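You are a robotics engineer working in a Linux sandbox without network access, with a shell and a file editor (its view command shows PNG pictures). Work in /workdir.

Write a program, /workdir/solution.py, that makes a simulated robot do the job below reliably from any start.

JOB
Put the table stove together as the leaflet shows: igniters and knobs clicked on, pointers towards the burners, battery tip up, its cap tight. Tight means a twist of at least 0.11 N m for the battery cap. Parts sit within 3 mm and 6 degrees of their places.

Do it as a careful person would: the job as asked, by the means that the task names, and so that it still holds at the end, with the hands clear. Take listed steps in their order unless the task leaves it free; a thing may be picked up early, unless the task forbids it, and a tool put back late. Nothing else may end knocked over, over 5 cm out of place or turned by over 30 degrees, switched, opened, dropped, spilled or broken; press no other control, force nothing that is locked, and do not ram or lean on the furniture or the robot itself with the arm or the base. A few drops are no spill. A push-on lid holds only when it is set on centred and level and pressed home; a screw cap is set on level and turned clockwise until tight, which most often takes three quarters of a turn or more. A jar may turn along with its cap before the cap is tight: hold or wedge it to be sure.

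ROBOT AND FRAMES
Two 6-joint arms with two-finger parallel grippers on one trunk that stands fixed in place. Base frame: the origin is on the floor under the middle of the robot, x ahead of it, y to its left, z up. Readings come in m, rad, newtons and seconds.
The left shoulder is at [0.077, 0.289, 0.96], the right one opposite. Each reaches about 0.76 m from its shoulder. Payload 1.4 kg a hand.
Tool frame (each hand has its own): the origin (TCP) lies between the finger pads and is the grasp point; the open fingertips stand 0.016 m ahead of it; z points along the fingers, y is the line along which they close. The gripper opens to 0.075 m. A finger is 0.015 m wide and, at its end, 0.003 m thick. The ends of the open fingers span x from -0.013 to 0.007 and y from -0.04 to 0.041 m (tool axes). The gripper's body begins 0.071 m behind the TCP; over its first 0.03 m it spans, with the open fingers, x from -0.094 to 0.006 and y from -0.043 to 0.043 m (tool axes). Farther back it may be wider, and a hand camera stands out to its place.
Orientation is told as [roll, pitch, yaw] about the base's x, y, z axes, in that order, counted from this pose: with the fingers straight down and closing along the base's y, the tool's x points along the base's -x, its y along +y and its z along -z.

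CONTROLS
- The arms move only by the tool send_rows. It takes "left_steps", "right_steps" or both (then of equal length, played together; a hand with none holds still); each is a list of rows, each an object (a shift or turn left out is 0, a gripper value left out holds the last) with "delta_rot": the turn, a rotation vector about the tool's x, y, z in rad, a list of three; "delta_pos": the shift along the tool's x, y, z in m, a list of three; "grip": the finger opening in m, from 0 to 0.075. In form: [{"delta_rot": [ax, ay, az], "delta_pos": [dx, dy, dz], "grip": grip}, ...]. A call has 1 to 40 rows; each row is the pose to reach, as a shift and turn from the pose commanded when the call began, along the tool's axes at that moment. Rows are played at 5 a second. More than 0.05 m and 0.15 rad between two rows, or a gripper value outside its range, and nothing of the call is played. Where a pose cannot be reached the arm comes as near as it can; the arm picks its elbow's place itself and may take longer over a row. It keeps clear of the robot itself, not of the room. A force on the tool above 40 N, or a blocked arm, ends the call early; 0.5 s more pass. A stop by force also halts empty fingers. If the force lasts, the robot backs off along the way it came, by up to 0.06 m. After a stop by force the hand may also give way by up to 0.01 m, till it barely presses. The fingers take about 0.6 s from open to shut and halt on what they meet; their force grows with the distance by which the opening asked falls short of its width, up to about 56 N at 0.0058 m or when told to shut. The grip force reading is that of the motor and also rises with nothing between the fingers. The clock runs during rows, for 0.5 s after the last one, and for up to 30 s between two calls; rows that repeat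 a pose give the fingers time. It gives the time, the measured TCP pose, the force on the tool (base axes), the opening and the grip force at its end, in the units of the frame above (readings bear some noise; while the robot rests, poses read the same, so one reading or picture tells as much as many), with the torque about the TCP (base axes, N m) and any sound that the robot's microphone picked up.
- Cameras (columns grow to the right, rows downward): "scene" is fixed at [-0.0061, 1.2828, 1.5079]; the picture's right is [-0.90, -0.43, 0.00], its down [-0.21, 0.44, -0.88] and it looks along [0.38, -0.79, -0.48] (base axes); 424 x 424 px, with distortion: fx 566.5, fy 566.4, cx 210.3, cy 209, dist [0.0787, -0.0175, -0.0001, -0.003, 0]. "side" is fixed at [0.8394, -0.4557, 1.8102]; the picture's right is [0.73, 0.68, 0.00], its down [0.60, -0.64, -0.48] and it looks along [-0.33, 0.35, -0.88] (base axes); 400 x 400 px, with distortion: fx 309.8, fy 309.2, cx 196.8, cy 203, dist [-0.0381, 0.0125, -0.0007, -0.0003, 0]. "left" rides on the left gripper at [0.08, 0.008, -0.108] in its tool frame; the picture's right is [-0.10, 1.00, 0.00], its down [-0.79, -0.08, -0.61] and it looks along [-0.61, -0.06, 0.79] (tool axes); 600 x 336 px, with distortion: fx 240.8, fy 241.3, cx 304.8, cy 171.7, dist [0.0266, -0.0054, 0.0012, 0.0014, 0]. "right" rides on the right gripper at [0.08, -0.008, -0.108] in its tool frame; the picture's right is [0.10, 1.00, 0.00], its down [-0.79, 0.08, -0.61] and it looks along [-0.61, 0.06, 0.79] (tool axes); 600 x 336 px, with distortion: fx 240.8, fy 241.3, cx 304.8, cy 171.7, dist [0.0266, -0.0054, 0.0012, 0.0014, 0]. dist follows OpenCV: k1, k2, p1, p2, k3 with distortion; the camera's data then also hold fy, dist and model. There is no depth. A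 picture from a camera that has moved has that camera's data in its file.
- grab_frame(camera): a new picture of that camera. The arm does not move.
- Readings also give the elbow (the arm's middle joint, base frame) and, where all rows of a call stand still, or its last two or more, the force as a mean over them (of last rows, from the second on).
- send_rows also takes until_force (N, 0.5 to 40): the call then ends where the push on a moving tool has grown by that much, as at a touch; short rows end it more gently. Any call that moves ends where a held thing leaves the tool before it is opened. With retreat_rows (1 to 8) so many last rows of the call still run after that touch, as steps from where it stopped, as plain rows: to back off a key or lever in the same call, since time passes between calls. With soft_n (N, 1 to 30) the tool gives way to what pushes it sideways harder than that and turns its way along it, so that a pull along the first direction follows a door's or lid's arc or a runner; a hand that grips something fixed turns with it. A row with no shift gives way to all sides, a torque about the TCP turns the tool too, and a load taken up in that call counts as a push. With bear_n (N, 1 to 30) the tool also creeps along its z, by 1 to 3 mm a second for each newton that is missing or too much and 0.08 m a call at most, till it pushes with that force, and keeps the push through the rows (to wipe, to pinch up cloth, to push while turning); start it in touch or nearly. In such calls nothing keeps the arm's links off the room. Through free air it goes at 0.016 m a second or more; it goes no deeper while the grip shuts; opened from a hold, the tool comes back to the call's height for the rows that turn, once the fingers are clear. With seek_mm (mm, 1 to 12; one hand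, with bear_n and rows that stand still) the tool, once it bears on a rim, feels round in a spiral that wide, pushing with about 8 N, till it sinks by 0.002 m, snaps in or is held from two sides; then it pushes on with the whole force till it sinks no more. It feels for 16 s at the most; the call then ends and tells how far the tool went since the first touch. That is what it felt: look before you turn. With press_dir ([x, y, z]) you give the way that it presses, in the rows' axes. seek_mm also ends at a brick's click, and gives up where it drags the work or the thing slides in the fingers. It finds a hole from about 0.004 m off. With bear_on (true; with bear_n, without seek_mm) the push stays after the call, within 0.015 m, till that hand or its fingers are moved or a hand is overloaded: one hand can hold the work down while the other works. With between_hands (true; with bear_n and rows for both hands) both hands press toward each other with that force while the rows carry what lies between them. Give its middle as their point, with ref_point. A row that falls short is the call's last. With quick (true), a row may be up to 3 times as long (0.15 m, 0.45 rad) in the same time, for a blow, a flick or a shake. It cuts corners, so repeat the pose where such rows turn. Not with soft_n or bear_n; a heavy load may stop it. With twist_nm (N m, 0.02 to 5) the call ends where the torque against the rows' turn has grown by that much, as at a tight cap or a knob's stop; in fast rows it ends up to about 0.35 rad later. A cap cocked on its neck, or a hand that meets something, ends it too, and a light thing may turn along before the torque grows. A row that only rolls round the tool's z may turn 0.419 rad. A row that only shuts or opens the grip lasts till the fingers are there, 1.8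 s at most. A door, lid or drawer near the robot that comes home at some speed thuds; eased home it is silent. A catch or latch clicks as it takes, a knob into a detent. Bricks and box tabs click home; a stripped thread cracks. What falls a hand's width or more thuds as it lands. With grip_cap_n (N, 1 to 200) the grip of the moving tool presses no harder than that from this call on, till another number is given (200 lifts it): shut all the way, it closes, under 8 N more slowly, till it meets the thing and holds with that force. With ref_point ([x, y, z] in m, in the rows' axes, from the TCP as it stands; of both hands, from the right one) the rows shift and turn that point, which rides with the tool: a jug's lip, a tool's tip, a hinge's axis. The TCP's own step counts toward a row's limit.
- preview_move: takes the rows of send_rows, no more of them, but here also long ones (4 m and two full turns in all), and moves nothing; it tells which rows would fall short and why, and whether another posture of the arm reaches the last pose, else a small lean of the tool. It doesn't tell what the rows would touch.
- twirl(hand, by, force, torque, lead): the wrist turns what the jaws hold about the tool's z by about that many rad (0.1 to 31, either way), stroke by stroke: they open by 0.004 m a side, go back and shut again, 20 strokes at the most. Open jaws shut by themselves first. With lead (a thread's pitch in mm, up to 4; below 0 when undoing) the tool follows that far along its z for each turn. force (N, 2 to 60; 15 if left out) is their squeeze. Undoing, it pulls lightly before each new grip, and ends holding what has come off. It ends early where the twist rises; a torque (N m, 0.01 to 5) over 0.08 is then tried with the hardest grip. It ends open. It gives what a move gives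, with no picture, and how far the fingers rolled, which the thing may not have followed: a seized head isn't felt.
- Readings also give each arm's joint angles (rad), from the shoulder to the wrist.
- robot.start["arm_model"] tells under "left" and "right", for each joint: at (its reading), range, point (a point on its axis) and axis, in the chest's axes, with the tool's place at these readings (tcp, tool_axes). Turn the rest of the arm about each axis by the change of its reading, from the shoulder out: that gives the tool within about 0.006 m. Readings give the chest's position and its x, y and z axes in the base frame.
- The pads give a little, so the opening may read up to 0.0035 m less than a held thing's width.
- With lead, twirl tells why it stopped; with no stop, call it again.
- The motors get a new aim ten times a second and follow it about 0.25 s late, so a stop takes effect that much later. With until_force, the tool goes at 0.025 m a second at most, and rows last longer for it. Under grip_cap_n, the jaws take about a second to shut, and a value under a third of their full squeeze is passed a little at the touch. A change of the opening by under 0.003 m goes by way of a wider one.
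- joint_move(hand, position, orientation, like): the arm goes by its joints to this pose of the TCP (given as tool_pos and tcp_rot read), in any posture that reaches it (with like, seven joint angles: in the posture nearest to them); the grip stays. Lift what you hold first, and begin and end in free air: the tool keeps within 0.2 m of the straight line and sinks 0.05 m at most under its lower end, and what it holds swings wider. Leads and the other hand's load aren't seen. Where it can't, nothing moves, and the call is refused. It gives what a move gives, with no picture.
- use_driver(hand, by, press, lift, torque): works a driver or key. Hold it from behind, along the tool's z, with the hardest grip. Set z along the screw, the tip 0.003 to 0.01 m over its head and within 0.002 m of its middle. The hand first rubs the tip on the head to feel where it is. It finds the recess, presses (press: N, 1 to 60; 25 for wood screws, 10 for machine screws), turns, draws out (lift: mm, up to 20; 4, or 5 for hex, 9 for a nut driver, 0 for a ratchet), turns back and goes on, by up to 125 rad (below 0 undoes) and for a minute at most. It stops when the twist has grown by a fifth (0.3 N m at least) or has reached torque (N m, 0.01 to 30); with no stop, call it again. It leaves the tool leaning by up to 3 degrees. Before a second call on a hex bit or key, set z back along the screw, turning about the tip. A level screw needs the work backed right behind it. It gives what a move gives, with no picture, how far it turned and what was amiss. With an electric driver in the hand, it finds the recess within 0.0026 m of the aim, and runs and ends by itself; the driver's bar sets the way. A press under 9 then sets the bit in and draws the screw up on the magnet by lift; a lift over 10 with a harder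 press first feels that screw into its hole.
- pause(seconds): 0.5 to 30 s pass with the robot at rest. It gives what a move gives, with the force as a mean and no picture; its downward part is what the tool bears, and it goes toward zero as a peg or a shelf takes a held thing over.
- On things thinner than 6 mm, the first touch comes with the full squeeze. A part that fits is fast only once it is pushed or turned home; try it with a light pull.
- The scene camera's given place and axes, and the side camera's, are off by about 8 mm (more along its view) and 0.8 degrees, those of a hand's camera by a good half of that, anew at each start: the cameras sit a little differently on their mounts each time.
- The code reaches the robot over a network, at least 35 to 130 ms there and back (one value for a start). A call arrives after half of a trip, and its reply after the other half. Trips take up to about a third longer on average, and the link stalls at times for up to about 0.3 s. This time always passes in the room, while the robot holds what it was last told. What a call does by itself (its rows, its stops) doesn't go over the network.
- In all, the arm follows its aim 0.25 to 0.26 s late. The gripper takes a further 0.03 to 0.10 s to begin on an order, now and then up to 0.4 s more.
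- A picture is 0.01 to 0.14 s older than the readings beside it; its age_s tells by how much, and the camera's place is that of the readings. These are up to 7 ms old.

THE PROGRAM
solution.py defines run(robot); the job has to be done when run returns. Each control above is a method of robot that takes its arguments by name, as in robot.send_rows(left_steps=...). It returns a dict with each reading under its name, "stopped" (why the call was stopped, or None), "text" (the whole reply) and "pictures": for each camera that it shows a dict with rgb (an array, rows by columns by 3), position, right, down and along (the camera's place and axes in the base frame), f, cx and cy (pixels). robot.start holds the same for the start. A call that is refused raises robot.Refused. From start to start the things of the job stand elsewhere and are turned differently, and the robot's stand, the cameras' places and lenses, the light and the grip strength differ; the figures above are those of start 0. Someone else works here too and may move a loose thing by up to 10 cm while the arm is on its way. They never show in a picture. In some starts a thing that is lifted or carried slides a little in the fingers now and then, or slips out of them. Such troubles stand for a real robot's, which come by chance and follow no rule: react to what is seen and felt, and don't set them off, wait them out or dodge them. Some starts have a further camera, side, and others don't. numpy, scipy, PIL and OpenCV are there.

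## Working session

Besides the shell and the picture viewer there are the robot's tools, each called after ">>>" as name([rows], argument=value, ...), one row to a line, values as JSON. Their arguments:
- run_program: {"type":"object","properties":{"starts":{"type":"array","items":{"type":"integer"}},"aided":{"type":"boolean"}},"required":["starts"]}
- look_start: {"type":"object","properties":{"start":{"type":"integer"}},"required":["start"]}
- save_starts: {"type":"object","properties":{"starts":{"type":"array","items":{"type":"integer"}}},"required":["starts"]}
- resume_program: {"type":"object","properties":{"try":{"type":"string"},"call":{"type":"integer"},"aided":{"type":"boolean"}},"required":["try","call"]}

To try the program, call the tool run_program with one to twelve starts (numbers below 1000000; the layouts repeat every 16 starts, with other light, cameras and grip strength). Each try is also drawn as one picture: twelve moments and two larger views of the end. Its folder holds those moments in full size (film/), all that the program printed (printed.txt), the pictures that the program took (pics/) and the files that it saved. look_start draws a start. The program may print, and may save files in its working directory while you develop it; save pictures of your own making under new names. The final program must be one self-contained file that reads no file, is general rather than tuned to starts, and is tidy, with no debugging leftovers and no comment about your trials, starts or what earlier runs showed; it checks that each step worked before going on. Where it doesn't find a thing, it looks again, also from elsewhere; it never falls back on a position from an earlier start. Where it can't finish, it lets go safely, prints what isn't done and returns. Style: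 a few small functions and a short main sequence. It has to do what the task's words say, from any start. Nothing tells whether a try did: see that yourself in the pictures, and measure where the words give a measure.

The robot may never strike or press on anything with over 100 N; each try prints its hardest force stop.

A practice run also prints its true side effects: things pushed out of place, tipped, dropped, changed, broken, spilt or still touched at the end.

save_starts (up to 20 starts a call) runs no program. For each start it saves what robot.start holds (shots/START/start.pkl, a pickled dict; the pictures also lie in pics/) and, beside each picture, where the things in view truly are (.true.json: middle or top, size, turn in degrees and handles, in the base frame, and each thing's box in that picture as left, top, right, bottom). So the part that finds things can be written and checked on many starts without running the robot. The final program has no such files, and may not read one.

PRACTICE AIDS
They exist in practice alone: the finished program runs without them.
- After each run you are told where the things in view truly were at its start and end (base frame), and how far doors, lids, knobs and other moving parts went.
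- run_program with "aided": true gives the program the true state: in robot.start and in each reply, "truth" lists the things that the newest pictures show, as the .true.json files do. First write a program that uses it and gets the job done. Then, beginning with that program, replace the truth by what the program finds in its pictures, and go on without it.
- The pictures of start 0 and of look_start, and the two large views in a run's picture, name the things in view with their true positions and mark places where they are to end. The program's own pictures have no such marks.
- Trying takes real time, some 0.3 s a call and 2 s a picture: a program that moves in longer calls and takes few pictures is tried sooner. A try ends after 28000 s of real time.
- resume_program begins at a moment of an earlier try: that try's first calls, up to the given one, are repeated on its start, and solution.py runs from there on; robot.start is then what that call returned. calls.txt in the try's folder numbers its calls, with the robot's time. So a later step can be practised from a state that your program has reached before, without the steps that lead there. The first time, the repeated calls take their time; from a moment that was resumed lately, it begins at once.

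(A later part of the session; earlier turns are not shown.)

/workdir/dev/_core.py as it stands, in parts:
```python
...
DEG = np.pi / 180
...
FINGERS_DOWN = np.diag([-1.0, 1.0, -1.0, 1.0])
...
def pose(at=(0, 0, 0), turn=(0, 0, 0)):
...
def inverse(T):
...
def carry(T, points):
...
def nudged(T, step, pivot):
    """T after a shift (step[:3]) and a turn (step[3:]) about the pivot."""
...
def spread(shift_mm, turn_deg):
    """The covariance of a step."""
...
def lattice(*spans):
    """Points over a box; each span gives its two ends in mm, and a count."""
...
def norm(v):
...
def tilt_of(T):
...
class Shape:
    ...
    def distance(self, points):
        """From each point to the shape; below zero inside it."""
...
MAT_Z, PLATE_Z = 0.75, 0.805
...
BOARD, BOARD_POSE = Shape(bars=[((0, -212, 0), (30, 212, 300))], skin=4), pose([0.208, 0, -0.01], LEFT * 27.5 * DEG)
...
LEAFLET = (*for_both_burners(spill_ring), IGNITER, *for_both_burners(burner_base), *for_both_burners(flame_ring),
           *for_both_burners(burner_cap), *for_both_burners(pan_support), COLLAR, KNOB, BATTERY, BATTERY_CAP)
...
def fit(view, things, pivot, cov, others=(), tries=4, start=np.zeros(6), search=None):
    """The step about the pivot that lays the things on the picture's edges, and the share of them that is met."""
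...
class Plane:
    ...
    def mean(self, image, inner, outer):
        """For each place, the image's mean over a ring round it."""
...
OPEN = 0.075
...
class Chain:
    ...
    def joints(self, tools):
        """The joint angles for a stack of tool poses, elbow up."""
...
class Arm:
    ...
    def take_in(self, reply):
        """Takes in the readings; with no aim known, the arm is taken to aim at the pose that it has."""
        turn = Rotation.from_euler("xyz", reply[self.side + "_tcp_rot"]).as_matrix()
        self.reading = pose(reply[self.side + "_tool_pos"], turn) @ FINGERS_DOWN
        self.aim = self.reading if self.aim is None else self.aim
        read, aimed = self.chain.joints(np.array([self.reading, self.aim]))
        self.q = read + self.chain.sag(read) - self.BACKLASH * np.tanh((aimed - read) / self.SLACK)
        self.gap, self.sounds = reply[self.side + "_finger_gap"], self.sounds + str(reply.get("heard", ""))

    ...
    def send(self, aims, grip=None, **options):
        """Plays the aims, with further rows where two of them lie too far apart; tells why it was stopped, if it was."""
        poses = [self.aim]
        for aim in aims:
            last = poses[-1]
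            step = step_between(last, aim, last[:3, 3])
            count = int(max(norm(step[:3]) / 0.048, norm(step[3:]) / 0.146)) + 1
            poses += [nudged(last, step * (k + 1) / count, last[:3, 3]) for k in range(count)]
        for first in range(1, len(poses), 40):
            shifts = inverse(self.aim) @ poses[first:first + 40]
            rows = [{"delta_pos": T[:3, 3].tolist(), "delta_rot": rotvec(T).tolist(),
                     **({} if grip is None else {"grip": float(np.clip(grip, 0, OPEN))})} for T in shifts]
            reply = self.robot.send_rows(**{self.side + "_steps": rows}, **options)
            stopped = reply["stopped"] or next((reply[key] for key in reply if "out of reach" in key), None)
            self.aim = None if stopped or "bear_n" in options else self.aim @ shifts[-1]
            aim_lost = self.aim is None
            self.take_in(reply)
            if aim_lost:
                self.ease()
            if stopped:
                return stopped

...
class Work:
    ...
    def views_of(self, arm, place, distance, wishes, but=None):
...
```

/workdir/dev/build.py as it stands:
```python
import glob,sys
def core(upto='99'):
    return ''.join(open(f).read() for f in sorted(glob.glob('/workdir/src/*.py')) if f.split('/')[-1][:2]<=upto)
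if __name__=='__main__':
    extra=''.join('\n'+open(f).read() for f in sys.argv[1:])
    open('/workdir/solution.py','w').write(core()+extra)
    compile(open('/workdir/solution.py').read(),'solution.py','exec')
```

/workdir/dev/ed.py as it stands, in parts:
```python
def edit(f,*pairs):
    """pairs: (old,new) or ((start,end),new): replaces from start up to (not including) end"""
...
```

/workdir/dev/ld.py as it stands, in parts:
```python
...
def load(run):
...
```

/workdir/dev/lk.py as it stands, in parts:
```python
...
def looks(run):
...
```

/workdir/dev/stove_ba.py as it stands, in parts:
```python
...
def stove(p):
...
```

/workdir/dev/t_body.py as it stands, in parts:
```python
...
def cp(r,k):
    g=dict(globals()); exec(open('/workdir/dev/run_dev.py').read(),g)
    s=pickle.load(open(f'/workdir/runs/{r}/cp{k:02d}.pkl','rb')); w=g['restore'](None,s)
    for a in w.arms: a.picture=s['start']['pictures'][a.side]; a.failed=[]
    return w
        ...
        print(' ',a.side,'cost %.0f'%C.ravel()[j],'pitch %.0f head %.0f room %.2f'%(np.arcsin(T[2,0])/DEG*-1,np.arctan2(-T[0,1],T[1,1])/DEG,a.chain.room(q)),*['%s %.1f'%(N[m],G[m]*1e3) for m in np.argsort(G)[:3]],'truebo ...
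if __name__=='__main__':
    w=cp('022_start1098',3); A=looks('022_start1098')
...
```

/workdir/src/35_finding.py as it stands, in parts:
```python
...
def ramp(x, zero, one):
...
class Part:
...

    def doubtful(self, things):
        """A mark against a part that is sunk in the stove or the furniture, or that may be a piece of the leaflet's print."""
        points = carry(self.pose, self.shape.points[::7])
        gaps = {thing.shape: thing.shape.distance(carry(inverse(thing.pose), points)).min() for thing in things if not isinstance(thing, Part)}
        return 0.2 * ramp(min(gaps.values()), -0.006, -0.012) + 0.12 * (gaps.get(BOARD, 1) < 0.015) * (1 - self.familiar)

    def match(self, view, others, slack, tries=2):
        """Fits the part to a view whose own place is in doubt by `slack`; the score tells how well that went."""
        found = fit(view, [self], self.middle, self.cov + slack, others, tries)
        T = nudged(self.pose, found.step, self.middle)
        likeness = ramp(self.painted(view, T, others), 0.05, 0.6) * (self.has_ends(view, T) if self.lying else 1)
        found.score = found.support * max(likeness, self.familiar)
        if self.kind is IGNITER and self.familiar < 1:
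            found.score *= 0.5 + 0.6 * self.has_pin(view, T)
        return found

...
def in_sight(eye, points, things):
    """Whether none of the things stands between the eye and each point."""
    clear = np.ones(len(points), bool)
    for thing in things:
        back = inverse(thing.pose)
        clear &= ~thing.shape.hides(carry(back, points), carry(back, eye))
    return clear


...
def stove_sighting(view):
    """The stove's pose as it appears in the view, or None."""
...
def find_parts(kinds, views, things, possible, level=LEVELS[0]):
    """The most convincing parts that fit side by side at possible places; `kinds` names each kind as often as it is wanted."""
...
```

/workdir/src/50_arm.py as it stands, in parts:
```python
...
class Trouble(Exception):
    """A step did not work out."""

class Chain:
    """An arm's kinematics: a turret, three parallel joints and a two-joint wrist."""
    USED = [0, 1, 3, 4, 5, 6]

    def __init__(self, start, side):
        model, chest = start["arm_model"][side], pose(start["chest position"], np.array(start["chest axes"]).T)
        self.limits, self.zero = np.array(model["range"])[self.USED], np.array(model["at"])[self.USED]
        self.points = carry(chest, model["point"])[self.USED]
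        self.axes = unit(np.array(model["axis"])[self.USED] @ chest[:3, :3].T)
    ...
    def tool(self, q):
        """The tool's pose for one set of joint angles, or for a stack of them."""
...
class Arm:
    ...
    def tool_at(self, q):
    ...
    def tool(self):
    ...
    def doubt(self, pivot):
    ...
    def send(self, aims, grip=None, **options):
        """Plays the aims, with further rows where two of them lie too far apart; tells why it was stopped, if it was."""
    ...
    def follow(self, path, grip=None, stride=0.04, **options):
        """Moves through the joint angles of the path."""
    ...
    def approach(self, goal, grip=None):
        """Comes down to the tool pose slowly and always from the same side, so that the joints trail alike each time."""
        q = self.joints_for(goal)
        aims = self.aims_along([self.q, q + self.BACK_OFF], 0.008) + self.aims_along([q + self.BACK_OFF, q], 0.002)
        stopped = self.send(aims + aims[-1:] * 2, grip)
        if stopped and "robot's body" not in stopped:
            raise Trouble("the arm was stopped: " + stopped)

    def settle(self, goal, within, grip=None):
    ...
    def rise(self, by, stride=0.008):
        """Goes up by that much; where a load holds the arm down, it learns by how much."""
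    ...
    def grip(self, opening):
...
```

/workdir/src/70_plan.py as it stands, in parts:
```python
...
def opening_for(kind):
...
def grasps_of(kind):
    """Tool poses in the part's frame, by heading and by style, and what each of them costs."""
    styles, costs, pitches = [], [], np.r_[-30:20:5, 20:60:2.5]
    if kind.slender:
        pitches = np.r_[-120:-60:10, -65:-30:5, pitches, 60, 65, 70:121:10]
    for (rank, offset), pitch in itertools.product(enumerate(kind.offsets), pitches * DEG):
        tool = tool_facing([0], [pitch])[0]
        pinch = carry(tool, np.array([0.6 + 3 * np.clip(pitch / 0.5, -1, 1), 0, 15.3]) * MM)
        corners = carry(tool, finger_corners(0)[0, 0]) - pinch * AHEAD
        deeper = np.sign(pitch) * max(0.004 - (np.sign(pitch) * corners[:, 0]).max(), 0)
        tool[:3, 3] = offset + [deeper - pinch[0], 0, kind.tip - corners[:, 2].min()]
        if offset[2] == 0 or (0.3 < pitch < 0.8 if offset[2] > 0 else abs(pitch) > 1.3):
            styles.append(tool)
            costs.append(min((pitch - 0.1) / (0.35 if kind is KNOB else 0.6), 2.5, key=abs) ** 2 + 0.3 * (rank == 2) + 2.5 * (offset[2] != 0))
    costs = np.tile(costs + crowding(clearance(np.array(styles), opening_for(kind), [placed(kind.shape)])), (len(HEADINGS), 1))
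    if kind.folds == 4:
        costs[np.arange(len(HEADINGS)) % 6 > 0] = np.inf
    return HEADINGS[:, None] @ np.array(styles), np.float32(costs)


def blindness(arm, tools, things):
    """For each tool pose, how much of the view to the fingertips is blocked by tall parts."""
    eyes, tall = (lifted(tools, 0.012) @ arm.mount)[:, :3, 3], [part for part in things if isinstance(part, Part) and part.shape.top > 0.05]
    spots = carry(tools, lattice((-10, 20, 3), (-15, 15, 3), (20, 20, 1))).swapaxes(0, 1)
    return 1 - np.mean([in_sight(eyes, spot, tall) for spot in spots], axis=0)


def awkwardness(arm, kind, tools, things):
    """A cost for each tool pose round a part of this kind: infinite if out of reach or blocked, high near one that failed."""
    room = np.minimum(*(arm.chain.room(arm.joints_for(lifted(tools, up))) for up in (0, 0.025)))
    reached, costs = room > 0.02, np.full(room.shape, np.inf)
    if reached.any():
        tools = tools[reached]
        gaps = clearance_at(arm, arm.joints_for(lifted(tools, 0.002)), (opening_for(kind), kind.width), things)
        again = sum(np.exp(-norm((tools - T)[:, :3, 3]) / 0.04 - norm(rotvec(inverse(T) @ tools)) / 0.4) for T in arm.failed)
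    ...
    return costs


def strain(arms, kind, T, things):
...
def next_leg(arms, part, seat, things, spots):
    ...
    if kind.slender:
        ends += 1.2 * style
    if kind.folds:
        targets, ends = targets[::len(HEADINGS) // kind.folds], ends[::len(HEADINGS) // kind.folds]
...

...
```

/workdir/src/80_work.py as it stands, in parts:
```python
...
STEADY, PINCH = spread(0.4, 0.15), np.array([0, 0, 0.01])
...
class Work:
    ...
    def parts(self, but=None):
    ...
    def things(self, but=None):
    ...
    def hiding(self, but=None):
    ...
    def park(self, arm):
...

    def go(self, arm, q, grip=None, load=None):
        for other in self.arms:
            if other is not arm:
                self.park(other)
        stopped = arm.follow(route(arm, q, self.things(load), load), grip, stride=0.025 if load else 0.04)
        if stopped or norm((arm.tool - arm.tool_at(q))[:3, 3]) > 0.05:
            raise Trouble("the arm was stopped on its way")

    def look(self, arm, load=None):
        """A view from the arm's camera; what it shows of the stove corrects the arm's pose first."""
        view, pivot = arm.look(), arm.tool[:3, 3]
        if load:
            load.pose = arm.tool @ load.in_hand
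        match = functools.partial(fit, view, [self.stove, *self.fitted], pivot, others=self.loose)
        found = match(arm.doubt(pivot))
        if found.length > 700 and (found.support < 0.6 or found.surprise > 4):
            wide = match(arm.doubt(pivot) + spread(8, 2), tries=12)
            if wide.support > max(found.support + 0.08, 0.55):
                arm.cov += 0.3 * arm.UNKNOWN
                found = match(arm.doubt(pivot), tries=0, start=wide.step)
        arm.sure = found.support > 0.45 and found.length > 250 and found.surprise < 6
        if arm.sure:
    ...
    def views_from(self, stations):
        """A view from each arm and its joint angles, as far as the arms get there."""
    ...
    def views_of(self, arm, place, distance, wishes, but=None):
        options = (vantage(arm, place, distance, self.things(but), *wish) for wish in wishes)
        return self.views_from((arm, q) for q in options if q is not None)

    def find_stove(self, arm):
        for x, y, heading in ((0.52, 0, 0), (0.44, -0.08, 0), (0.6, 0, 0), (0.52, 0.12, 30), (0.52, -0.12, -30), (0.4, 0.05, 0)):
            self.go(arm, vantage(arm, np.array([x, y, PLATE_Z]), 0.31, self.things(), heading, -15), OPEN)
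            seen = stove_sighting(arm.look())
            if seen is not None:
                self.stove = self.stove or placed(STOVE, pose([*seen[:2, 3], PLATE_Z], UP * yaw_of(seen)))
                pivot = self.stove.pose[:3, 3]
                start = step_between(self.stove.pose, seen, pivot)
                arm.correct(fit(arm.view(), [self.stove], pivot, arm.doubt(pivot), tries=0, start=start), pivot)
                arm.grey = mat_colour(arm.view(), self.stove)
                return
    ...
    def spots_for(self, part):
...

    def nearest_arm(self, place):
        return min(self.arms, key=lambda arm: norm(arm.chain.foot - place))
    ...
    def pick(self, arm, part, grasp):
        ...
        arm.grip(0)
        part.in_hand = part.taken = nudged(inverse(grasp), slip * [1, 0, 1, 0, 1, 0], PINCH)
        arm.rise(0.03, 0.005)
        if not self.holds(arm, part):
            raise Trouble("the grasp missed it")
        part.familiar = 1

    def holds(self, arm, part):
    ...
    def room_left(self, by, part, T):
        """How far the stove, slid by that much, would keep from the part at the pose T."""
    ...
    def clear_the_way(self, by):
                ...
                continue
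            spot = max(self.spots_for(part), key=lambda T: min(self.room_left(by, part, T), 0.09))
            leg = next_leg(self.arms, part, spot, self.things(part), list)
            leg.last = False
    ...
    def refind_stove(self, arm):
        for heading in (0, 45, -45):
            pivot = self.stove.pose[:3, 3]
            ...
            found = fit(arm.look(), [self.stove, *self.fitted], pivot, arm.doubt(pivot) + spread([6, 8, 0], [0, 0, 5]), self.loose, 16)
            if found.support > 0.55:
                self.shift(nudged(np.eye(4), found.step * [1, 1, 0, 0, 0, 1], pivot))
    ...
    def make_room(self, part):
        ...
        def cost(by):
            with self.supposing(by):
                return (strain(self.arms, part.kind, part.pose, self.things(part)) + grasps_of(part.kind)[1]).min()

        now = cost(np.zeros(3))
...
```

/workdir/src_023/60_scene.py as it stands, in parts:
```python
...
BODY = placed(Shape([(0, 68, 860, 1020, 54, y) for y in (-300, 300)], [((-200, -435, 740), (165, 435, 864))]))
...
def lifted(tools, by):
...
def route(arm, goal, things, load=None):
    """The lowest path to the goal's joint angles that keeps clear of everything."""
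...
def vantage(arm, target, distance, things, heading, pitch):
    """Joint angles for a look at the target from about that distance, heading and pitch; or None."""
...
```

View /workdir/v/a.png

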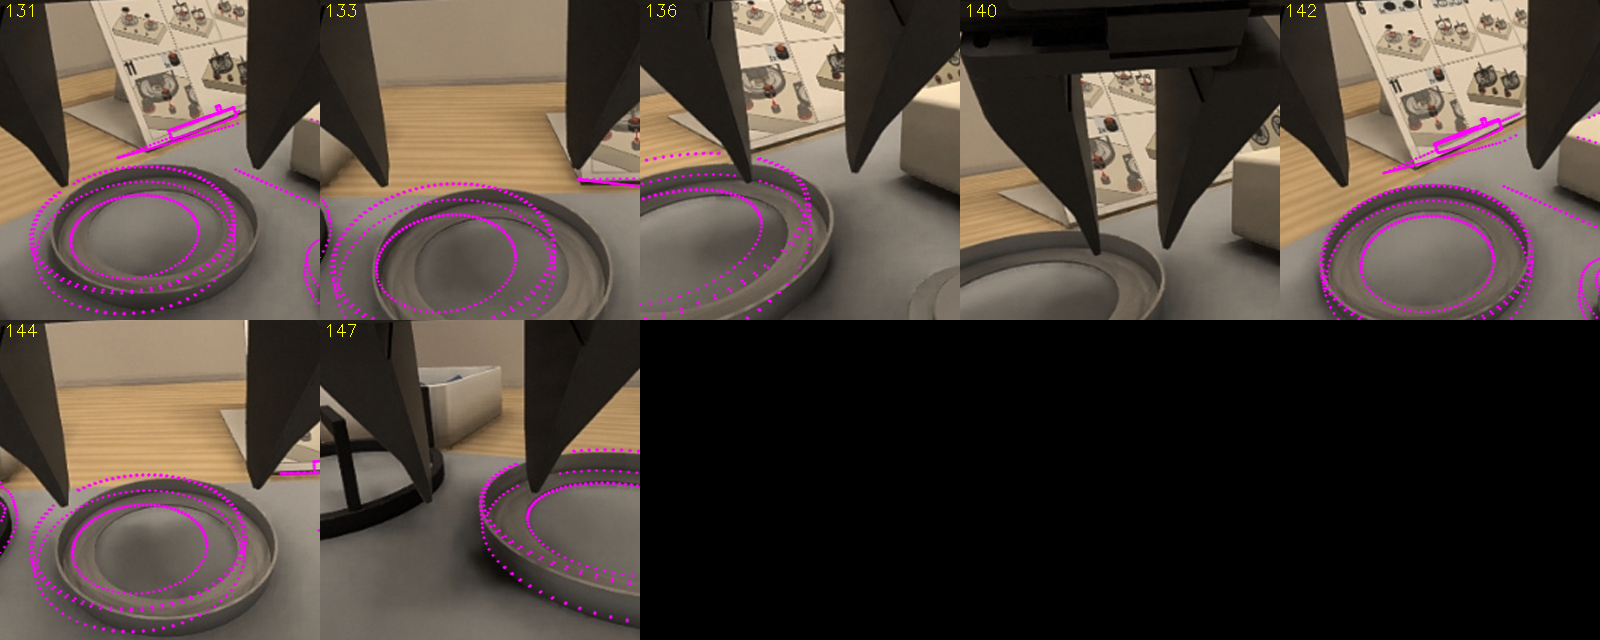

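```bash
cd /workdir; python - <<'E'
import sys; sys.path.insert(0,'/workdir/dev')
from ed import edit
edit('src/35_finding.py',
 (("    def doubtful(self, things):","    def match(self, view"),'''    def doubtful(self, things):
        """A mark against a part that floats, is sunk in the stove or the furniture, or may be a piece of the leaflet's print."""
        points = carry(self.pose, self.shape.points[::7])
        gaps = {thing.shape: thing.shape.distance(carry(inverse(thing.pose), points)).min() for thing in things
                if not isinstance(thing, Part) or thing.home}
        return 0.25 * ramp(abs(min(gaps.values())), 0.006, 0.013) + 0.12 * (gaps.get(BOARD, 1) < 0.015) * (1 - self.familiar)

'''))
edit('src/70_plan.py',
 ("np.r_[-30:20:5, 20:60:2.5]","np.r_[-40:20:5, 20:60:2.5]"),("np.r_[-120:-60:10, -65:-30:5,","np.r_[-120:-60:10, -65:-40:5,"),
 (("def blindness(arm, tools, things):","def awkwardness"),'''def blindness(arm, tools, things):
    """For each tool pose, how much of the view to the fingertips is blocked by tall parts or the robot's body."""
    tall = [BODY, *(part for part in things if isinstance(part, Part) and part.shape.top > 0.05)]
    eyes = (lifted(tools, 0.012) @ arm.mount)[:, :3, 3]
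    spots = carry(tools, lattice((-10, 20, 3), (-15, 15, 3), (20, 20, 1))).swapaxes(0, 1)
    return 1 - np.mean([in_sight(eyes, spot, tall) for spot in spots], axis=0)


'''),
 ("        ends += 1.2 * style\n","        ends += 1.2 * style + 5 * (grasps[..., 2, 0] > 0.55)\n"))
edit('src/60_scene.py',("        for thing in things:\n            cost += 60","        for thing in (*things, BODY):\n            cost += 60"))
edit('src/50_arm.py',
 ('''        stopped = self.send(aims + aims[-1:] * 2, grip)
        if stopped and "robot's body" not in stopped:
            raise Trouble("the arm was stopped: " + stopped)
''','''        insist_on(self.send(aims + aims[-1:] * 2, grip))
'''),
 ("class Chain:",'''def insist_on(stopped):
    """A move may stop just short of the robot's body; any other stop is trouble."""
    if stopped and "robot's body" not in stopped:
        raise Trouble("the arm was stopped: " + stopped)


class Chain:'''))
edit('src/80_work.py',
 (("    def go(self, arm, q, grip=None, load=None):","        found = match(arm.doubt(pivot))"),'''    def go(self, arm, q, grip=None, load=None):
        if q is None:
            raise Trouble("it is out of reach")
        for other in self.arms:
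            if other is not arm:
                self.park(other)
        insist_on(arm.follow(route(arm, q, self.things(load), load), grip, stride=0.025 if load else 0.04))
        if norm((arm.tool - arm.tool_at(q))[:3, 3]) > 0.05:
            raise Trouble("the arm did not get there")

    def look(self, arm, load=None):
        """A view from the arm's camera; what it shows of the stove, and of parts on it that are not too near, corrects the arm's pose."""
        view, pivot = arm.look(), arm.tool[:3, 3]
        if load:
            load.pose = arm.tool @ load.in_hand
        marks = [part for part in self.fitted if part.shape.distance(carry(inverse(part.pose), [view.eye]))[0] > 0.09]
        match = functools.partial(fit, view, [self.stove, *marks], pivot, others=[part for part in self.parts() if part not in marks])
'''),
 ("arm.sure = found.support > 0.45 and","arm.sure = found.support > (0.37 if found.length > 1500 and found.surprise < 3 else 0.45) and"),
 ('''        options = (vantage(arm, place, distance, self.things(but), *wish) for wish in wishes)
        return self.views_from((arm, q) for q in options if q is not None)
''','''        options = (vantage(arm, place, distance, self.things(but), *wish) for wish in wishes)
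        return self.views_from((arm, q) for q in options if q is not None)

    def glimpses(self, arm, distance, wishes):
        """Views for each place and heading that the arm gets to, with no correction of its pose."""
        for place, heading in wishes:
            try:
                self.go(arm, vantage(arm, np.array([*place, PLATE_Z]), distance, self.things(), heading, -15), OPEN)
            except Trouble:
                continue
            yield arm.look()
'''),
 (("        for x, y, heading in ((0.52, 0, 0)","            if seen is not None:"),'''        wishes = ((0.52, 0), 0), ((0.44, -0.08), 0), ((0.6, 0), 0), ((0.52, 0.12), 30), ((0.52, -0.12), -30), ((0.4, 0.05), 0)
        for view in self.glimpses(arm, 0.31, wishes):
            seen = stove_sighting(view)
'''),
 (("        for heading in (0, 45, -45):","            if found.support > 0.55:"),'''        pivot = self.stove.pose[:3, 3]
        for view in self.glimpses(arm, 0.27, [(pivot[:2], heading) for heading in (0, 45, -45)]):
            found = fit(view, [self.stove, *self.fitted], pivot, arm.doubt(pivot) + spread([6, 8, 0], [0, 0, 5]), self.loose, 16)
'''),
 ('''        part.in_hand = part.taken = nudged(inverse(grasp), slip * [1, 0, 1, 0, 1, 0], PINCH)
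        arm.rise(0.03, 0.005)
''','''        part.in_hand = part.taken = nudged(inverse(grasp), slip * [1, 0, 1, 0, 1, 0], PINCH)
        if not self.holds(arm, part):
            part.troubles += 2 * (arm.gap > kind.width)
            arm.grip(opening_for(kind))
        arm.rise(0.03, 0.005)
'''),
 ("            spot = max(self.spots_for(part), key=lambda T: min(self.room_left(by, part, T), 0.09))\n",
  "            spot = min(self.spots_for(part), key=lambda T: self.difficulty(part, T) - 200 * min(self.room_left(by, part, T), 0.06))\n"),
 ("                return (strain(self.arms, part.kind, part.pose, self.things(part)) + grasps_of(part.kind)[1]).min()\n","                return self.difficulty(part, part.pose)\n"),
 ("    def nearest_arm(self, place):",'''    def difficulty(self, part, T):
        return (strain(self.arms, part.kind, T, self.things(part)) + grasps_of(part.kind)[1]).min()

    def nearest_arm(self, place):'''))
E
grep -h "^[0-9]* stock" runs/024_start113[01]/trace.txt; cat > dev/t_stock.py <<'E'
from t_body import *
for run in sys.argv[1:]:
    c=int(sorted(glob.glob(f'/workdir/runs/{run}/cp*.pkl'))[0][-6:-4]); w=cp(run,c); n=pickle.load(open(f'/workdir/runs/{run}/cp{c:02d}.pkl','rb'))['calls']; A=looks(run)
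    views=[L.view for k,L in A.items() if k<=n and L.meta][-24:]; old=w.loose; w.loose=[]
    P=find_parts([k for k in LEAFLET for _ in k.seats],views,w.hiding(),w.possible)
    d=lambda p:'%s %.2f %s t%.0f'%(p.kind.name,p.score,(p.pose[:3,3]*1e3).round().astype(int),tilt_of(p.pose)/DEG)
    same=lambda p,q:p.kind is q.kind and norm(p.middle-q.middle)<.012
    print(run,len(old),len(P),'OLD',[d(p) for p in old if not any(same(p,q) for q in P)],'NEW',[d(p) for p in P if not any(same(p,q) for q in old)],'doubt',[(p.kind.name,round(float(p.doubtful(w.hiding())),2)) for p in P if p.doubtful(w.hiding())>0.02],flush=True)
E
cd dev; (python t_stock.py 024_start1130 024_start1125 024_start1122 023_start1114 023_start1103 > /tmp/p1.txt 2>&1 &); sleep 4; python t_stock.py 024_start1131 023_start1115 024_start1124 023_start1092 023_start1090; sleep 20; cat /tmp/p1.txt
```

```text
72 stock 17 lsupp:0.82 ssupp:0.82 lcap:0.82 lring:0.82 kcoll:0.80 kcoll:0.80 kknob:0.73 lring:0.66 sring:0.66 iigni:0.66 sring:0.65 lbase:0.64 bcap:0.62 sbase:0.58 kknob:0.56 scap:0.47 iigni:0.45 mat 406.4 -120.7
70 stock 18 lsupp:0.84 ssupp:0.80 kknob:0.78 lbase:0.72 lring:0.71 kcoll:0.71 kcoll:0.70 bcap:0.67 iigni:0.67 lcap:0.63 iigni:0.60 scap:0.58 sring:0.57 sbase:0.53 kknob:0.80 sring:0.46 lring:0.43 bbatt:0.23 mat 600.3 -83.0
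024_start1131 18 18 OLD ['small spill ring 0.57 [684 230 765] t0', 'large spill ring 0.43 [ 682 -426  744] t0', 'battery 0.23 [ 410 -288  743] t0'] NEW ['large spill ring 0.54 [700 213 750] t2', 'small spill ring 0.73 [ 684 -427  749] t0', 'battery 0.22 [ 422 -277  756] t95'] doubt [('igniter', 0.05)]
023_start1115 18 18 OLD ['igniter 0.56 [ 387 -311  752] t39'] NEW ['igniter 0.55 [ 392 -213  744] t1'] doubt []
024_start1124 18 18 OLD [] NEW [] doubt [('battery', 0.12)]
023_start1092 18 18 OLD [] NEW [] doubt [('battery', 0.12)]
023_start1090 18 18 OLD [] NEW [] doubt [('large burner cap', 0.05)]
024_start1130 17 17 OLD ['igniter 0.45 [ 196 -153  749] t0'] NEW ['igniter 0.39 [194  51 746] t68'] doubt [('large burner cap', 0.04)]
024_start1125 18 18 OLD [] NEW [] doubt []
024_start1122 18 18 OLD [] NEW [] doubt []
023_start1114 17 17 OLD ['igniter 0.44 [211 275 752] t90', 'small burner cap 0.28 [ 373 -643  750] t13'] NEW ['igniter 0.38 [213  50 747] t89', 'small burner cap 0.31 [ 369 -662  738] t13'] doubt [('large burner cap', 0.05)]
023_start1103 18 18 OLD [] NEW [] doubt []
```

```bash
cd /workdir/dev; cat > t_dry.py <<'E'
"""Runs the code paths against a perfect kinematic robot; pictures are stale, so what is seen is granted."""
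from t_body import *
import traceback
class Fake:
    class Refused(Exception): pass
    def __init__(s,w): s.w=w; s.T={a.side:a.reading for a in w.arms}; s.gap={a.side:OPEN for a in w.arms}; s.n=0; s.width=0.022
    def reply(s):
        r={'stopped':None,'heard':'snap'}
        for k,T in s.T.items(): r.update({k+'_tool_pos':T[:3,3],k+'_tcp_rot':Rotation.from_matrix((T@FINGERS_DOWN)[:3,:3]).as_euler('xyz'),k+'_finger_gap':s.gap[k]})
        return r
    def send_rows(s,**kw):
        s.n+=1
        for a in s.w.arms:
            rows=kw.get(a.side+'_steps')
            if rows:
                T=a.aim@pose(rows[-1]['delta_pos'],rows[-1]['delta_rot']); q0=a.chain.joints(s.T[a.side][None])[0]
                for r in rows:
                    q=a.chain.joints((a.aim@pose(r['delta_pos'],r['delta_rot']))[None])[0]; q0=np.clip(q0,q-a.FRICTION,q+a.FRICTION)
                s.T[a.side]=a.chain.tool(q0); g=rows[-1].get('grip')
                if g is not None: s.gap[a.side]=g or s.width
        return s.reply()
    def joint_move(s,**kw): s.n+=1; return s.reply()
    def grab_frame(s,camera): s.n+=1; return {'pictures':{camera:next(a.picture for a in s.w.arms if a.side==camera)}}
def faked(run,k):
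    w=cp(run,k); f=Fake(w); w.searches=0
    for a in w.arms: a.robot=f
    pick=w.pick
    def p(arm,part,g): f.width=part.kind.width-.001; pick(arm,part,g); f.width=.022
    w.pick=p; w.recheck=lambda *a:None; look=w.look; w.sits=lambda *a:True
    def insp(arm,part,*a): w.views_of(arm,part.middle,.16,((-55,10),),part); return True
    w.inspect=insp
    drag=w.drag_stove
    def d(by):
        try: drag(by)
        except Trouble as e: print('  drag',(by*1e3).round(),e,(w.stove.pose[:2,3]-w.origin[:2]).round(3))
    w.drag_stove=d
    return w,f
if __name__=='__main__':
    for spec in sys.argv[1:]:
        run,k,what=spec.split(':'); w,f=faked(run,int(k)); S=[(kind,seat) for kind in LEAFLET for seat in kind.seats]; print(spec)
        try: exec(what)
        except Trouble as e: print('  trouble',e)
        print('  calls',f.n,'stove',(w.stove.pose[:2,3]-w.origin[:2]).round(3),flush=True)
E
(timeout 500 python t_dry.py '024_start1131:0:w.draw_near(); w.fit_part(*S[0]); w.put_back()' > /tmp/p1.txt 2>&1 &); sleep 4; timeout 500 python t_dry.py '024_start1124:16:w.fit_part(*S[16])' '024_start1125:3:w.searches=1; w.search(IGNITER); print([(p.kind.name,(p.middle*1e3).round()) for p in w.loose])'; cat /tmp/p1.txt
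```

```text
024_start1124:16:w.fit_part(*S[16])
  calls 37 stove [0. 0.]
024_start1125:3:w.searches=1; w.search(IGNITER); print([(p.kind.name,(p.middle*1e3).round()) for p in w.loose])
  drag [-84.  -0.   0.] the stove was not found again [-0.09  0.  ]
[('large pan support', array([649., 478., 779.])), ('large burner cap', array([431., 438., 757.])), ('small pan support', array([ 658., -494.,  775.])), ('knob', array([487., 207., 760.])), ('knob collar', array([401., 347., 755.])), ('large flame ring', array([524., 281., 756.])), ('small burner cap', array([ 439., -517.,  757.])), ('knob', array([ 526., -488.,  759.])), ('battery cap', array([427., 272., 763.])), ('small flame ring', array([ 370., -385.,  756.])), ('knob collar', array([ 415., -323.,  753.])), ('large spill ring', array([661., 284., 756.])), ('small burner base', array([ 508., -395.,  760.])), ('large burner base', array([ 439., -431.,  760.])), ('battery', array([418., 220., 774.]))]
  calls 148 stove [-0.09  0.  ]
024_start1131:0:w.draw_near(); w.fit_part(*S[0]); w.put_back()
  drag [-88.  -0.   0.] the stove was not found again [-0.1  0. ]
  drag [76. -0.  0.] the stove was not found again [-0.02  0.  ]
  calls 81 stove [-0.02  0.  ]
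```

```bash
cd /workdir; cat > dev/cfg.json <<'E'
{"most":1120,"1141":{"cap":700,"only":[0,1,2,3,4,5,10,11,16]},"1145":{"only":[2,3],"cap":450},"1147":{"cap":300},"1146":{"cap":350}}
E
python dev/build.py dev/logw.py dev/run_dev.py; rm -rf src_025; cp -r src src_025
```

```text
(no output)
```

>>> run_program(starts=[1140,1141,1146,1147,1138,1139,1145])

```text
start 1140: the program ran to its end; ended at 2589 s after 1087 calls; force stops 2, the hardest at 40 N; side effects: none; picture: runs/025_start1140/film.png
truly, at the start (base frame, m): table stove body middle [0.524, -0.07, 0.788], turned -90.0 degrees; large spill ring middle [0.603, 0.22, 0.756], turned -90.0 degrees; large burner base middle [0.466, 0.384, 0.761], turned 95.0 degrees; large flame ring middle [0.473, 0.275, 0.756], turned -90.0 degrees; large burner cap middle [0.351, 0.364, 0.757], turned 59.0 degrees; large pan support middle [0.588, 0.375, 0.778], turned -90.0 degrees; knob collar middle [0.315, 0.114, 0.752], turned -79.0 degrees; small spill ring middle [0.701, -0.382, 0.754], turned -86.0 degrees; small burner base middle [0.368, -0.239, 0.761], turned 8.0 degrees; small flame ring middle [0.357, -0.156, 0.756], turned 125.0 degrees; small burner cap middle [0.436, -0.563, 0.757], turned -143.0 degrees; small pan support middle [0.564, -0.579, 0.778], turned 78.0 degrees; knob collar middle [0.408, -0.363, 0.754], turned 20.0 degrees; battery middle [0.703, -0.244, 0.765], turned 34.0 degrees; igniter middle [0.406, 0.178, 0.762], turned 162.0 degrees; control knob middle [0.328, 0.177, 0.761], turned 120.0 degrees
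truly, at the end (base frame, m): table stove body middle [0.522, -0.045, 0.788], turned -98.0 degrees; large spill ring middle [0.556, 0.047, 0.811], turned -131.0 degrees; large burner base middle [0.555, 0.047, 0.819], turned 85.0 degrees; large flame ring middle [0.555, 0.046, 0.832], turned -70.0 degrees; large burner cap middle [0.555, 0.046, 0.839], turned 79.0 degrees; large pan support middle [0.555, 0.046, 0.833], turned 172.0 degrees; knob collar middle [0.449, 0.061, 0.809], turned 167.0 degrees; small spill ring middle [0.53, -0.141, 0.811], turned -96.0 degrees; small burner base middle [0.53, -0.141, 0.819], turned 15.0 degrees; small flame ring middle [0.53, -0.141, 0.832], turned 100.0 degrees; small burner cap middle [0.53, -0.14, 0.839], turned 88.0 degrees; small pan support middle [0.531, -0.141, 0.833], turned 173.0 degrees; knob collar middle [0.423, -0.127, 0.809], turned 12.0 degrees; battery middle [0.435, -0.033, 0.797], turned -36.0 degrees; igniter middle [0.501, -0.138, 0.83], turned 49.0 degrees; control knob middle [0.449, 0.061, 0.825], turned -100.0 degrees

start 1141: the program ran to its end; ended at 2599 s after 1181 calls; force stops 9, the hardest at 40 N; side effects: none; picture: runs/025_start1141/film.png
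truly, at the start (base frame, m): table stove body middle [0.574, -0.02, 0.788], turned -90.0 degrees; large spill ring middle [0.645, 0.3, 0.756], turned 94.0 degrees; large burner base middle [0.358, 0.105, 0.755], turned -54.0 degrees; large flame ring middle [0.511, 0.293, 0.756], turned -23.0 degrees; large burner cap middle [0.417, 0.444, 0.757], turned -110.0 degrees; large pan support middle [0.632, 0.491, 0.778], turned 48.0 degrees; knob collar middle [0.388, 0.355, 0.754], turned 146.0 degrees; small spill ring middle [0.653, -0.31, 0.756], turned -90.0 degrees; small burner base middle [0.512, -0.379, 0.761], turned 102.0 degrees; small flame ring middle [0.375, -0.373, 0.756], turned -110.0 degrees; small burner cap middle [0.445, -0.502, 0.757], turned 18.0 degrees; small pan support middle [0.638, -0.465, 0.778], turned -90.0 degrees; knob collar middle [0.366, -0.192, 0.752], turned -48.0 degrees; battery middle [0.365, -0.085, 0.765], turned -58.0 degrees; igniter middle [0.358, 0.294, 0.746], turned -89.0 degrees; control knob middle [0.476, 0.219, 0.761], turned -17.0 degrees
truly, at the end (base frame, m): table stove body middle [0.541, -0.007, 0.788], turned -98.0 degrees; large spill ring middle [0.576, 0.083, 0.811], turned 55.0 degrees; large burner base middle [0.576, 0.084, 0.819], turned -52.0 degrees; large flame ring middle [0.544, 0.276, 0.756], turned -22.0 degrees; large burner cap middle [0.447, 0.426, 0.757], turned -110.0 degrees; large pan support middle [0.577, 0.083, 0.833], turned -8.0 degrees; knob collar middle [0.42, 0.336, 0.754], turned 147.0 degrees; small spill ring middle [0.549, -0.104, 0.811], turned -80.0 degrees; small burner base middle [0.549, -0.104, 0.819], turned 154.0 degrees; small flame ring middle [0.412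, -0.392, 0.754], turned -108.0 degrees; small burner cap middle [0.49, -0.52, 0.757], turned 19.0 degrees; small pan support middle [0.55, -0.103, 0.833], turned -8.0 degrees; knob collar middle [0.464, -0.331, 0.754], turned -102.0 degrees; battery middle [0.486, 0.32, 0.775], turned 32.0 degrees; igniter middle [0.539, 0.089, 0.83], turned 162.0 degrees; control knob middle [0.511, 0.371, 0.761], turned -88.0 degrees

start 1146: the program ran to its end; ended at 2800 s after 1177 calls; force stops 2, the hardest at 40 N; side effects: none; picture: runs/025_start1146/film.png
truly, at the start (base frame, m): table stove body middle [0.424, -0.12, 0.788], turned -90.0 degrees; large spill ring middle [0.503, 0.17, 0.756], turned -90.0 degrees; large burner base middle [0.378, 0.13, 0.761], turned -90.0 degrees; large flame ring middle [0.373, 0.225, 0.756], turned -90.0 degrees; large burner cap middle [0.242, 0.344, 0.757], turned -132.0 degrees; large pan support middle [0.467, 0.394, 0.778], turned -78.0 degrees; knob collar middle [0.231, 0.256, 0.754], turned -50.0 degrees; small spill ring middle [0.503, -0.41, 0.756], turned -90.0 degrees; small burner base middle [0.309, -0.508, 0.761], turned -96.0 degrees; small flame ring middle [0.363, -0.361, 0.756], turned 91.0 degrees; small burner cap middle [0.33, -0.653, 0.752], turned -16.0 degrees; small pan support middle [0.491, -0.615, 0.778], turned 68.0 degrees; knob collar middle [0.234, -0.482, 0.754], turned 28.0 degrees; battery middle [0.193, -0.131, 0.765], turned -71.0 degrees; igniter middle [0.321, 0.124, 0.762], turned 175.0 degrees; control knob middle [0.209, 0.19, 0.756], turned 83.0 degrees
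truly, at the end (base frame, m): table stove body middle [0.459, -0.129, 0.788], turned -83.0 degrees; large spill ring middle [0.467, -0.033, 0.811], turned -58.0 degrees; large burner base middle [0.468, -0.033, 0.819], turned -108.0 degrees; large flame ring middle [0.468, -0.033, 0.832], turned -49.0 degrees; large burner cap middle [0.468, -0.033, 0.839], turned 29.0 degrees; large pan support middle [0.467, -0.033, 0.833], turned -93.0 degrees; knob collar middle [0.361, -0.046, 0.809], turned -143.0 degrees; small spill ring middle [0.492, -0.22, 0.811], turned -50.0 degrees; small burner base middle [0.491, -0.221, 0.819], turned -55.0 degrees; small flame ring middle [0.491, -0.221, 0.832], turned -166.0 degrees; small burner cap middle [0.49, -0.221, 0.839], turned 141.0 degrees; small pan support middle [0.493, -0.22, 0.833], turned -173.0 degrees; knob collar middle [0.385, -0.234, 0.809], turned 55.0 degrees; battery middle [0.373, -0.14, 0.797], turned 127.0 degrees; control knob middle [0.385, -0.234, 0.825], turned -83.0 degrees; igniter middle [0.462, -0.224, 0.83], turned -80.0 degrees

start 1147: the program ran to its end; ended at 2313 s after 1007 calls; force stops 0; side effects: none; picture: runs/025_start1147/film.png
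truly, at the start (base frame, m): table stove body middle [0.624, -0.074, 0.788], turned 86.0 degrees; large spill ring middle [0.703, 0.22, 0.756], turned -90.0 degrees; large burner base middle [0.578, 0.18, 0.761], turned -90.0 degrees; large flame ring middle [0.556, 0.3, 0.756], turned 134.0 degrees; large burner cap middle [0.525, 0.437, 0.757], turned 65.0 degrees; large pan support middle [0.701, 0.396, 0.778], turned -81.0 degrees; knob collar middle [0.417, 0.251, 0.752], turned 20.0 degrees; small spill ring middle [0.682, -0.41, 0.756], turned -118.0 degrees; small burner base middle [0.557, -0.378, 0.761], turned -85.0 degrees; small flame ring middle [0.532, -0.596, 0.754], turned 168.0 degrees; small burner cap middle [0.411, -0.506, 0.752], turned 103.0 degrees; small pan support middle [0.71, -0.581, 0.778], turned 98.0 degrees; knob collar middle [0.408, -0.388, 0.75], turned -12.0 degrees; battery middle [0.407, -0.276, 0.765], turned 30.0 degrees; igniter middle [0.47, 0.325, 0.762], turned -162.0 degrees; control knob middle [0.505, 0.157, 0.761], turned 167.0 degrees
truly, at the end (base frame, m): table stove body middle [0.544, -0.071, 0.788], turned 83.0 degrees; large spill ring middle [0.511, -0.163, 0.811], turned -145.0 degrees; large burner base middle [0.511, -0.163, 0.819], turned -117.0 degrees; large flame ring middle [0.511, -0.164, 0.832], turned 110.0 degrees; large burner cap middle [0.511, -0.164, 0.839], turned 162.0 degrees; large pan support middle [0.511, -0.165, 0.833], turned 171.0 degrees; knob collar middle [0.643, 0.012, 0.809], turned 22.0 degrees; small spill ring middle [0.536, 0.026, 0.811], turned -95.0 degrees; small burner base middle [0.536, 0.026, 0.819], turned -62.0 degrees; small flame ring middle [0.536,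 0.026, 0.832], turned -94.0 degrees; small burner cap middle [0.536, 0.026, 0.839], turned 128.0 degrees; small pan support middle [0.537, 0.026, 0.833], turned 173.0 degrees; knob collar middle [0.618, -0.177, 0.809], turned -2.0 degrees; battery middle [0.63, -0.082, 0.797], turned 10.0 degrees; igniter middle [0.565, 0.022, 0.83], turned 146.0 degrees; control knob middle [0.642, 0.012, 0.825], turned 82.0 degrees

start 1138: the program ran to its end; ended at 2083 s after 882 calls; force stops 1, the hardest at 40 N; side effects: none; picture: runs/025_start1138/film.png
truly, at the start (base frame, m): table stove body middle [0.474, -0.02, 0.788], turned -90.0 degrees; large spill ring middle [0.553, 0.27, 0.756], turned -90.0 degrees; large burner base middle [0.428, 0.23, 0.761], turned -90.0 degrees; large flame ring middle [0.402, 0.329, 0.756], turned -177.0 degrees; large burner cap middle [0.406, 0.435, 0.757], turned -5.0 degrees; large pan support middle [0.538, 0.425, 0.778], turned -90.0 degrees; knob collar middle [0.288, 0.326, 0.754], turned 33.0 degrees; small spill ring middle [0.537, -0.314, 0.756], turned 167.0 degrees; small burner base middle [0.259, -0.23, 0.751], turned 159.0 degrees; small flame ring middle [0.318, -0.441, 0.756], turned -79.0 degrees; small burner cap middle [0.388, -0.534, 0.757], turned 63.0 degrees; small pan support middle [0.538, -0.465, 0.778], turned -90.0 degrees; knob collar middle [0.342, -0.308, 0.754], turned 65.0 degrees; battery middle [0.306, 0.019, 0.775], turned -151.0 degrees; igniter middle [0.246, 0.056, 0.746], turned 90.0 degrees; control knob middle [0.29, 0.456, 0.761], turned 63.0 degrees
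truly, at the end (base frame, m): table stove body middle [0.509, -0.021, 0.788], turned -92.0 degrees; large spill ring middle [0.533, 0.072, 0.811], turned -91.0 degrees; large burner base middle [0.533, 0.073, 0.819], turned -63.0 degrees; large flame ring middle [0.533, 0.074, 0.832], turned -150.0 degrees; large burner cap middle [0.533, 0.074, 0.839], turned 6.0 degrees; large pan support middle [0.534, 0.072, 0.833], turned 178.0 degrees; knob collar middle [0.424, 0.076, 0.809], turned 30.0 degrees; small spill ring middle [0.527, -0.117, 0.811], turned 147.0 degrees; small burner base middle [0.528, -0.117, 0.819], turned 81.0 degrees; small flame ring middle [0.528, -0.117, 0.832], turned -81.0 degrees; small burner cap middle [0.529, -0.116, 0.839], turned 90.0 degrees; small pan support middle [0.528, -0.116, 0.833], turned -1.0 degrees; knob collar middle [0.42, -0.114, 0.809], turned 47.0 degrees; battery middle [0.422, -0.019, 0.797], turned -155.0 degrees; igniter middle [0.497, -0.116, 0.83], turned -85.0 degrees; control knob middle [0.425, 0.076, 0.825], turned -93.0 degrees

start 1139: the program ran to its end; ended at 1656 s after 762 calls; force stops 0; side effects: none; picture: runs/025_start1139/film.png
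truly, at the start (base frame, m): table stove body middle [0.472, 0.023, 0.788], turned -90.0 degrees; large spill ring middle [0.55, 0.313, 0.756], turned -90.0 degrees; large burner base middle [0.257, 0.195, 0.755], turned -155.0 degrees; large flame ring middle [0.419, 0.367, 0.756], turned -90.0 degrees; large burner cap middle [0.348, 0.534, 0.757], turned 49.0 degrees; large pan support middle [0.534, 0.468, 0.778], turned -90.0 degrees; knob collar middle [0.413, 0.261, 0.754], turned 158.0 degrees; small spill ring middle [0.553, -0.267, 0.756], turned -90.0 degrees; small burner base middle [0.4, -0.236, 0.761], turned 107.0 degrees; small flame ring middle [0.357, -0.34, 0.756], turned -93.0 degrees; small burner cap middle [0.397, -0.453, 0.757], turned 32.0 degrees; small pan support middle [0.557, -0.421, 0.778], turned -6.0 degrees; knob collar middle [0.32, -0.457, 0.754], turned -29.0 degrees; battery middle [0.295, -0.368, 0.775], turned 39.0 degrees; igniter middle [0.327, -0.156, 0.762], turned -172.0 degrees; control knob middle [0.315, 0.458, 0.761], turned 167.0 degrees
truly, at the end (base frame, m): table stove body middle [0.445, 0.023, 0.788], turned -90.0 degrees; large spill ring middle [0.467, 0.117, 0.811], turned -118.0 degrees; large burner base middle [0.467, 0.118, 0.819], turned 36.0 degrees; large flame ring middle [0.467, 0.118, 0.832], turned -74.0 degrees; large burner cap middle [0.467, 0.119, 0.839], turned -25.0 degrees; large pan support middle [0.468, 0.117, 0.833], turned 180.0 degrees; knob collar middle [0.359, 0.118, 0.809], turned 54.0 degrees; small spill ring middle [0.467, -0.072, 0.811], turned -105.0 degrees; small burner base middle [0.467, -0.072, 0.819], turned 123.0 degrees; small flame ring middle [0.467,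 -0.072, 0.832], turned -3.0 degrees; small burner cap middle [0.467, -0.072, 0.839], turned 77.0 degrees; small pan support middle [0.468, -0.072, 0.833], turned 90.0 degrees; knob collar middle [0.359, -0.073, 0.809], turned 31.0 degrees; battery middle [0.358, 0.023, 0.797], turned 99.0 degrees; igniter middle [0.436, -0.072, 0.83], turned -68.0 degrees; control knob middle [0.358, 0.118, 0.825], turned -90.0 degrees

start 1145: the program ran to its end; ended at 1653 s after 554 calls; force stops 0; side effects: none; picture: runs/025_start1145/film.png
truly, at the start (base frame, m): table stove body middle [0.574, 0.03, 0.788], turned -90.0 degrees; large spill ring middle [0.653, 0.32, 0.756], turned -90.0 degrees; large burner base middle [0.519, 0.285, 0.761], turned 101.0 degrees; large flame ring middle [0.471, 0.438, 0.756], turned 51.0 degrees; large burner cap middle [0.445, 0.545, 0.757], turned 90.0 degrees; large pan support middle [0.625, 0.545, 0.778], turned -60.0 degrees; knob collar middle [0.374, 0.372, 0.754], turned -62.0 degrees; small spill ring middle [0.653, -0.26, 0.756], turned -90.0 degrees; small burner base middle [0.498, -0.22, 0.761], turned -120.0 degrees; small flame ring middle [0.411, -0.437, 0.756], turned 83.0 degrees; small burner cap middle [0.412, -0.327, 0.757], turned 148.0 degrees; small pan support middle [0.637, -0.477, 0.778], turned -91.0 degrees; knob collar middle [0.479, -0.504, 0.751], turned -6.0 degrees; battery middle [0.347, -0.139, 0.765], turned 19.0 degrees; igniter middle [0.746, 0.074, 0.748], turned 71.0 degrees; control knob middle [0.377, 0.273, 0.761], turned 69.0 degrees
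truly, at the end (base frame, m): table stove body middle [0.508, 0.032, 0.788], turned -91.0 degrees; large spill ring middle [0.653, 0.32, 0.756], turned -90.0 degrees; large burner base middle [0.519, 0.285, 0.761], turned 101.0 degrees; large flame ring middle [0.471, 0.438, 0.756], turned 51.0 degrees; large burner cap middle [0.445, 0.545, 0.757], turned 90.0 degrees; large pan support middle [0.625, 0.545, 0.778], turned -60.0 degrees; knob collar middle [0.374, 0.372, 0.754], turned -62.0 degrees; small spill ring middle [0.653, -0.26, 0.756], turned -90.0 degrees; small burner base middle [0.498, -0.22, 0.761], turned -120.0 degrees; small flame ring middle [0.411, -0.437, 0.756], turned 83.0 degrees; small burner cap middle [0.412, -0.327, 0.757], turned 148.0 degrees; small pan support middle [0.637, -0.477, 0.778], turned -91.0 degrees; knob collar middle [0.479, -0.504, 0.751], turned -6.0 degrees; battery middle [0.347, -0.139, 0.765], turned 19.0 degrees; igniter middle [0.746, 0.074, 0.747], turned 77.0 degrees; control knob middle [0.377, 0.273, 0.761], turned 69.0 degrees
```

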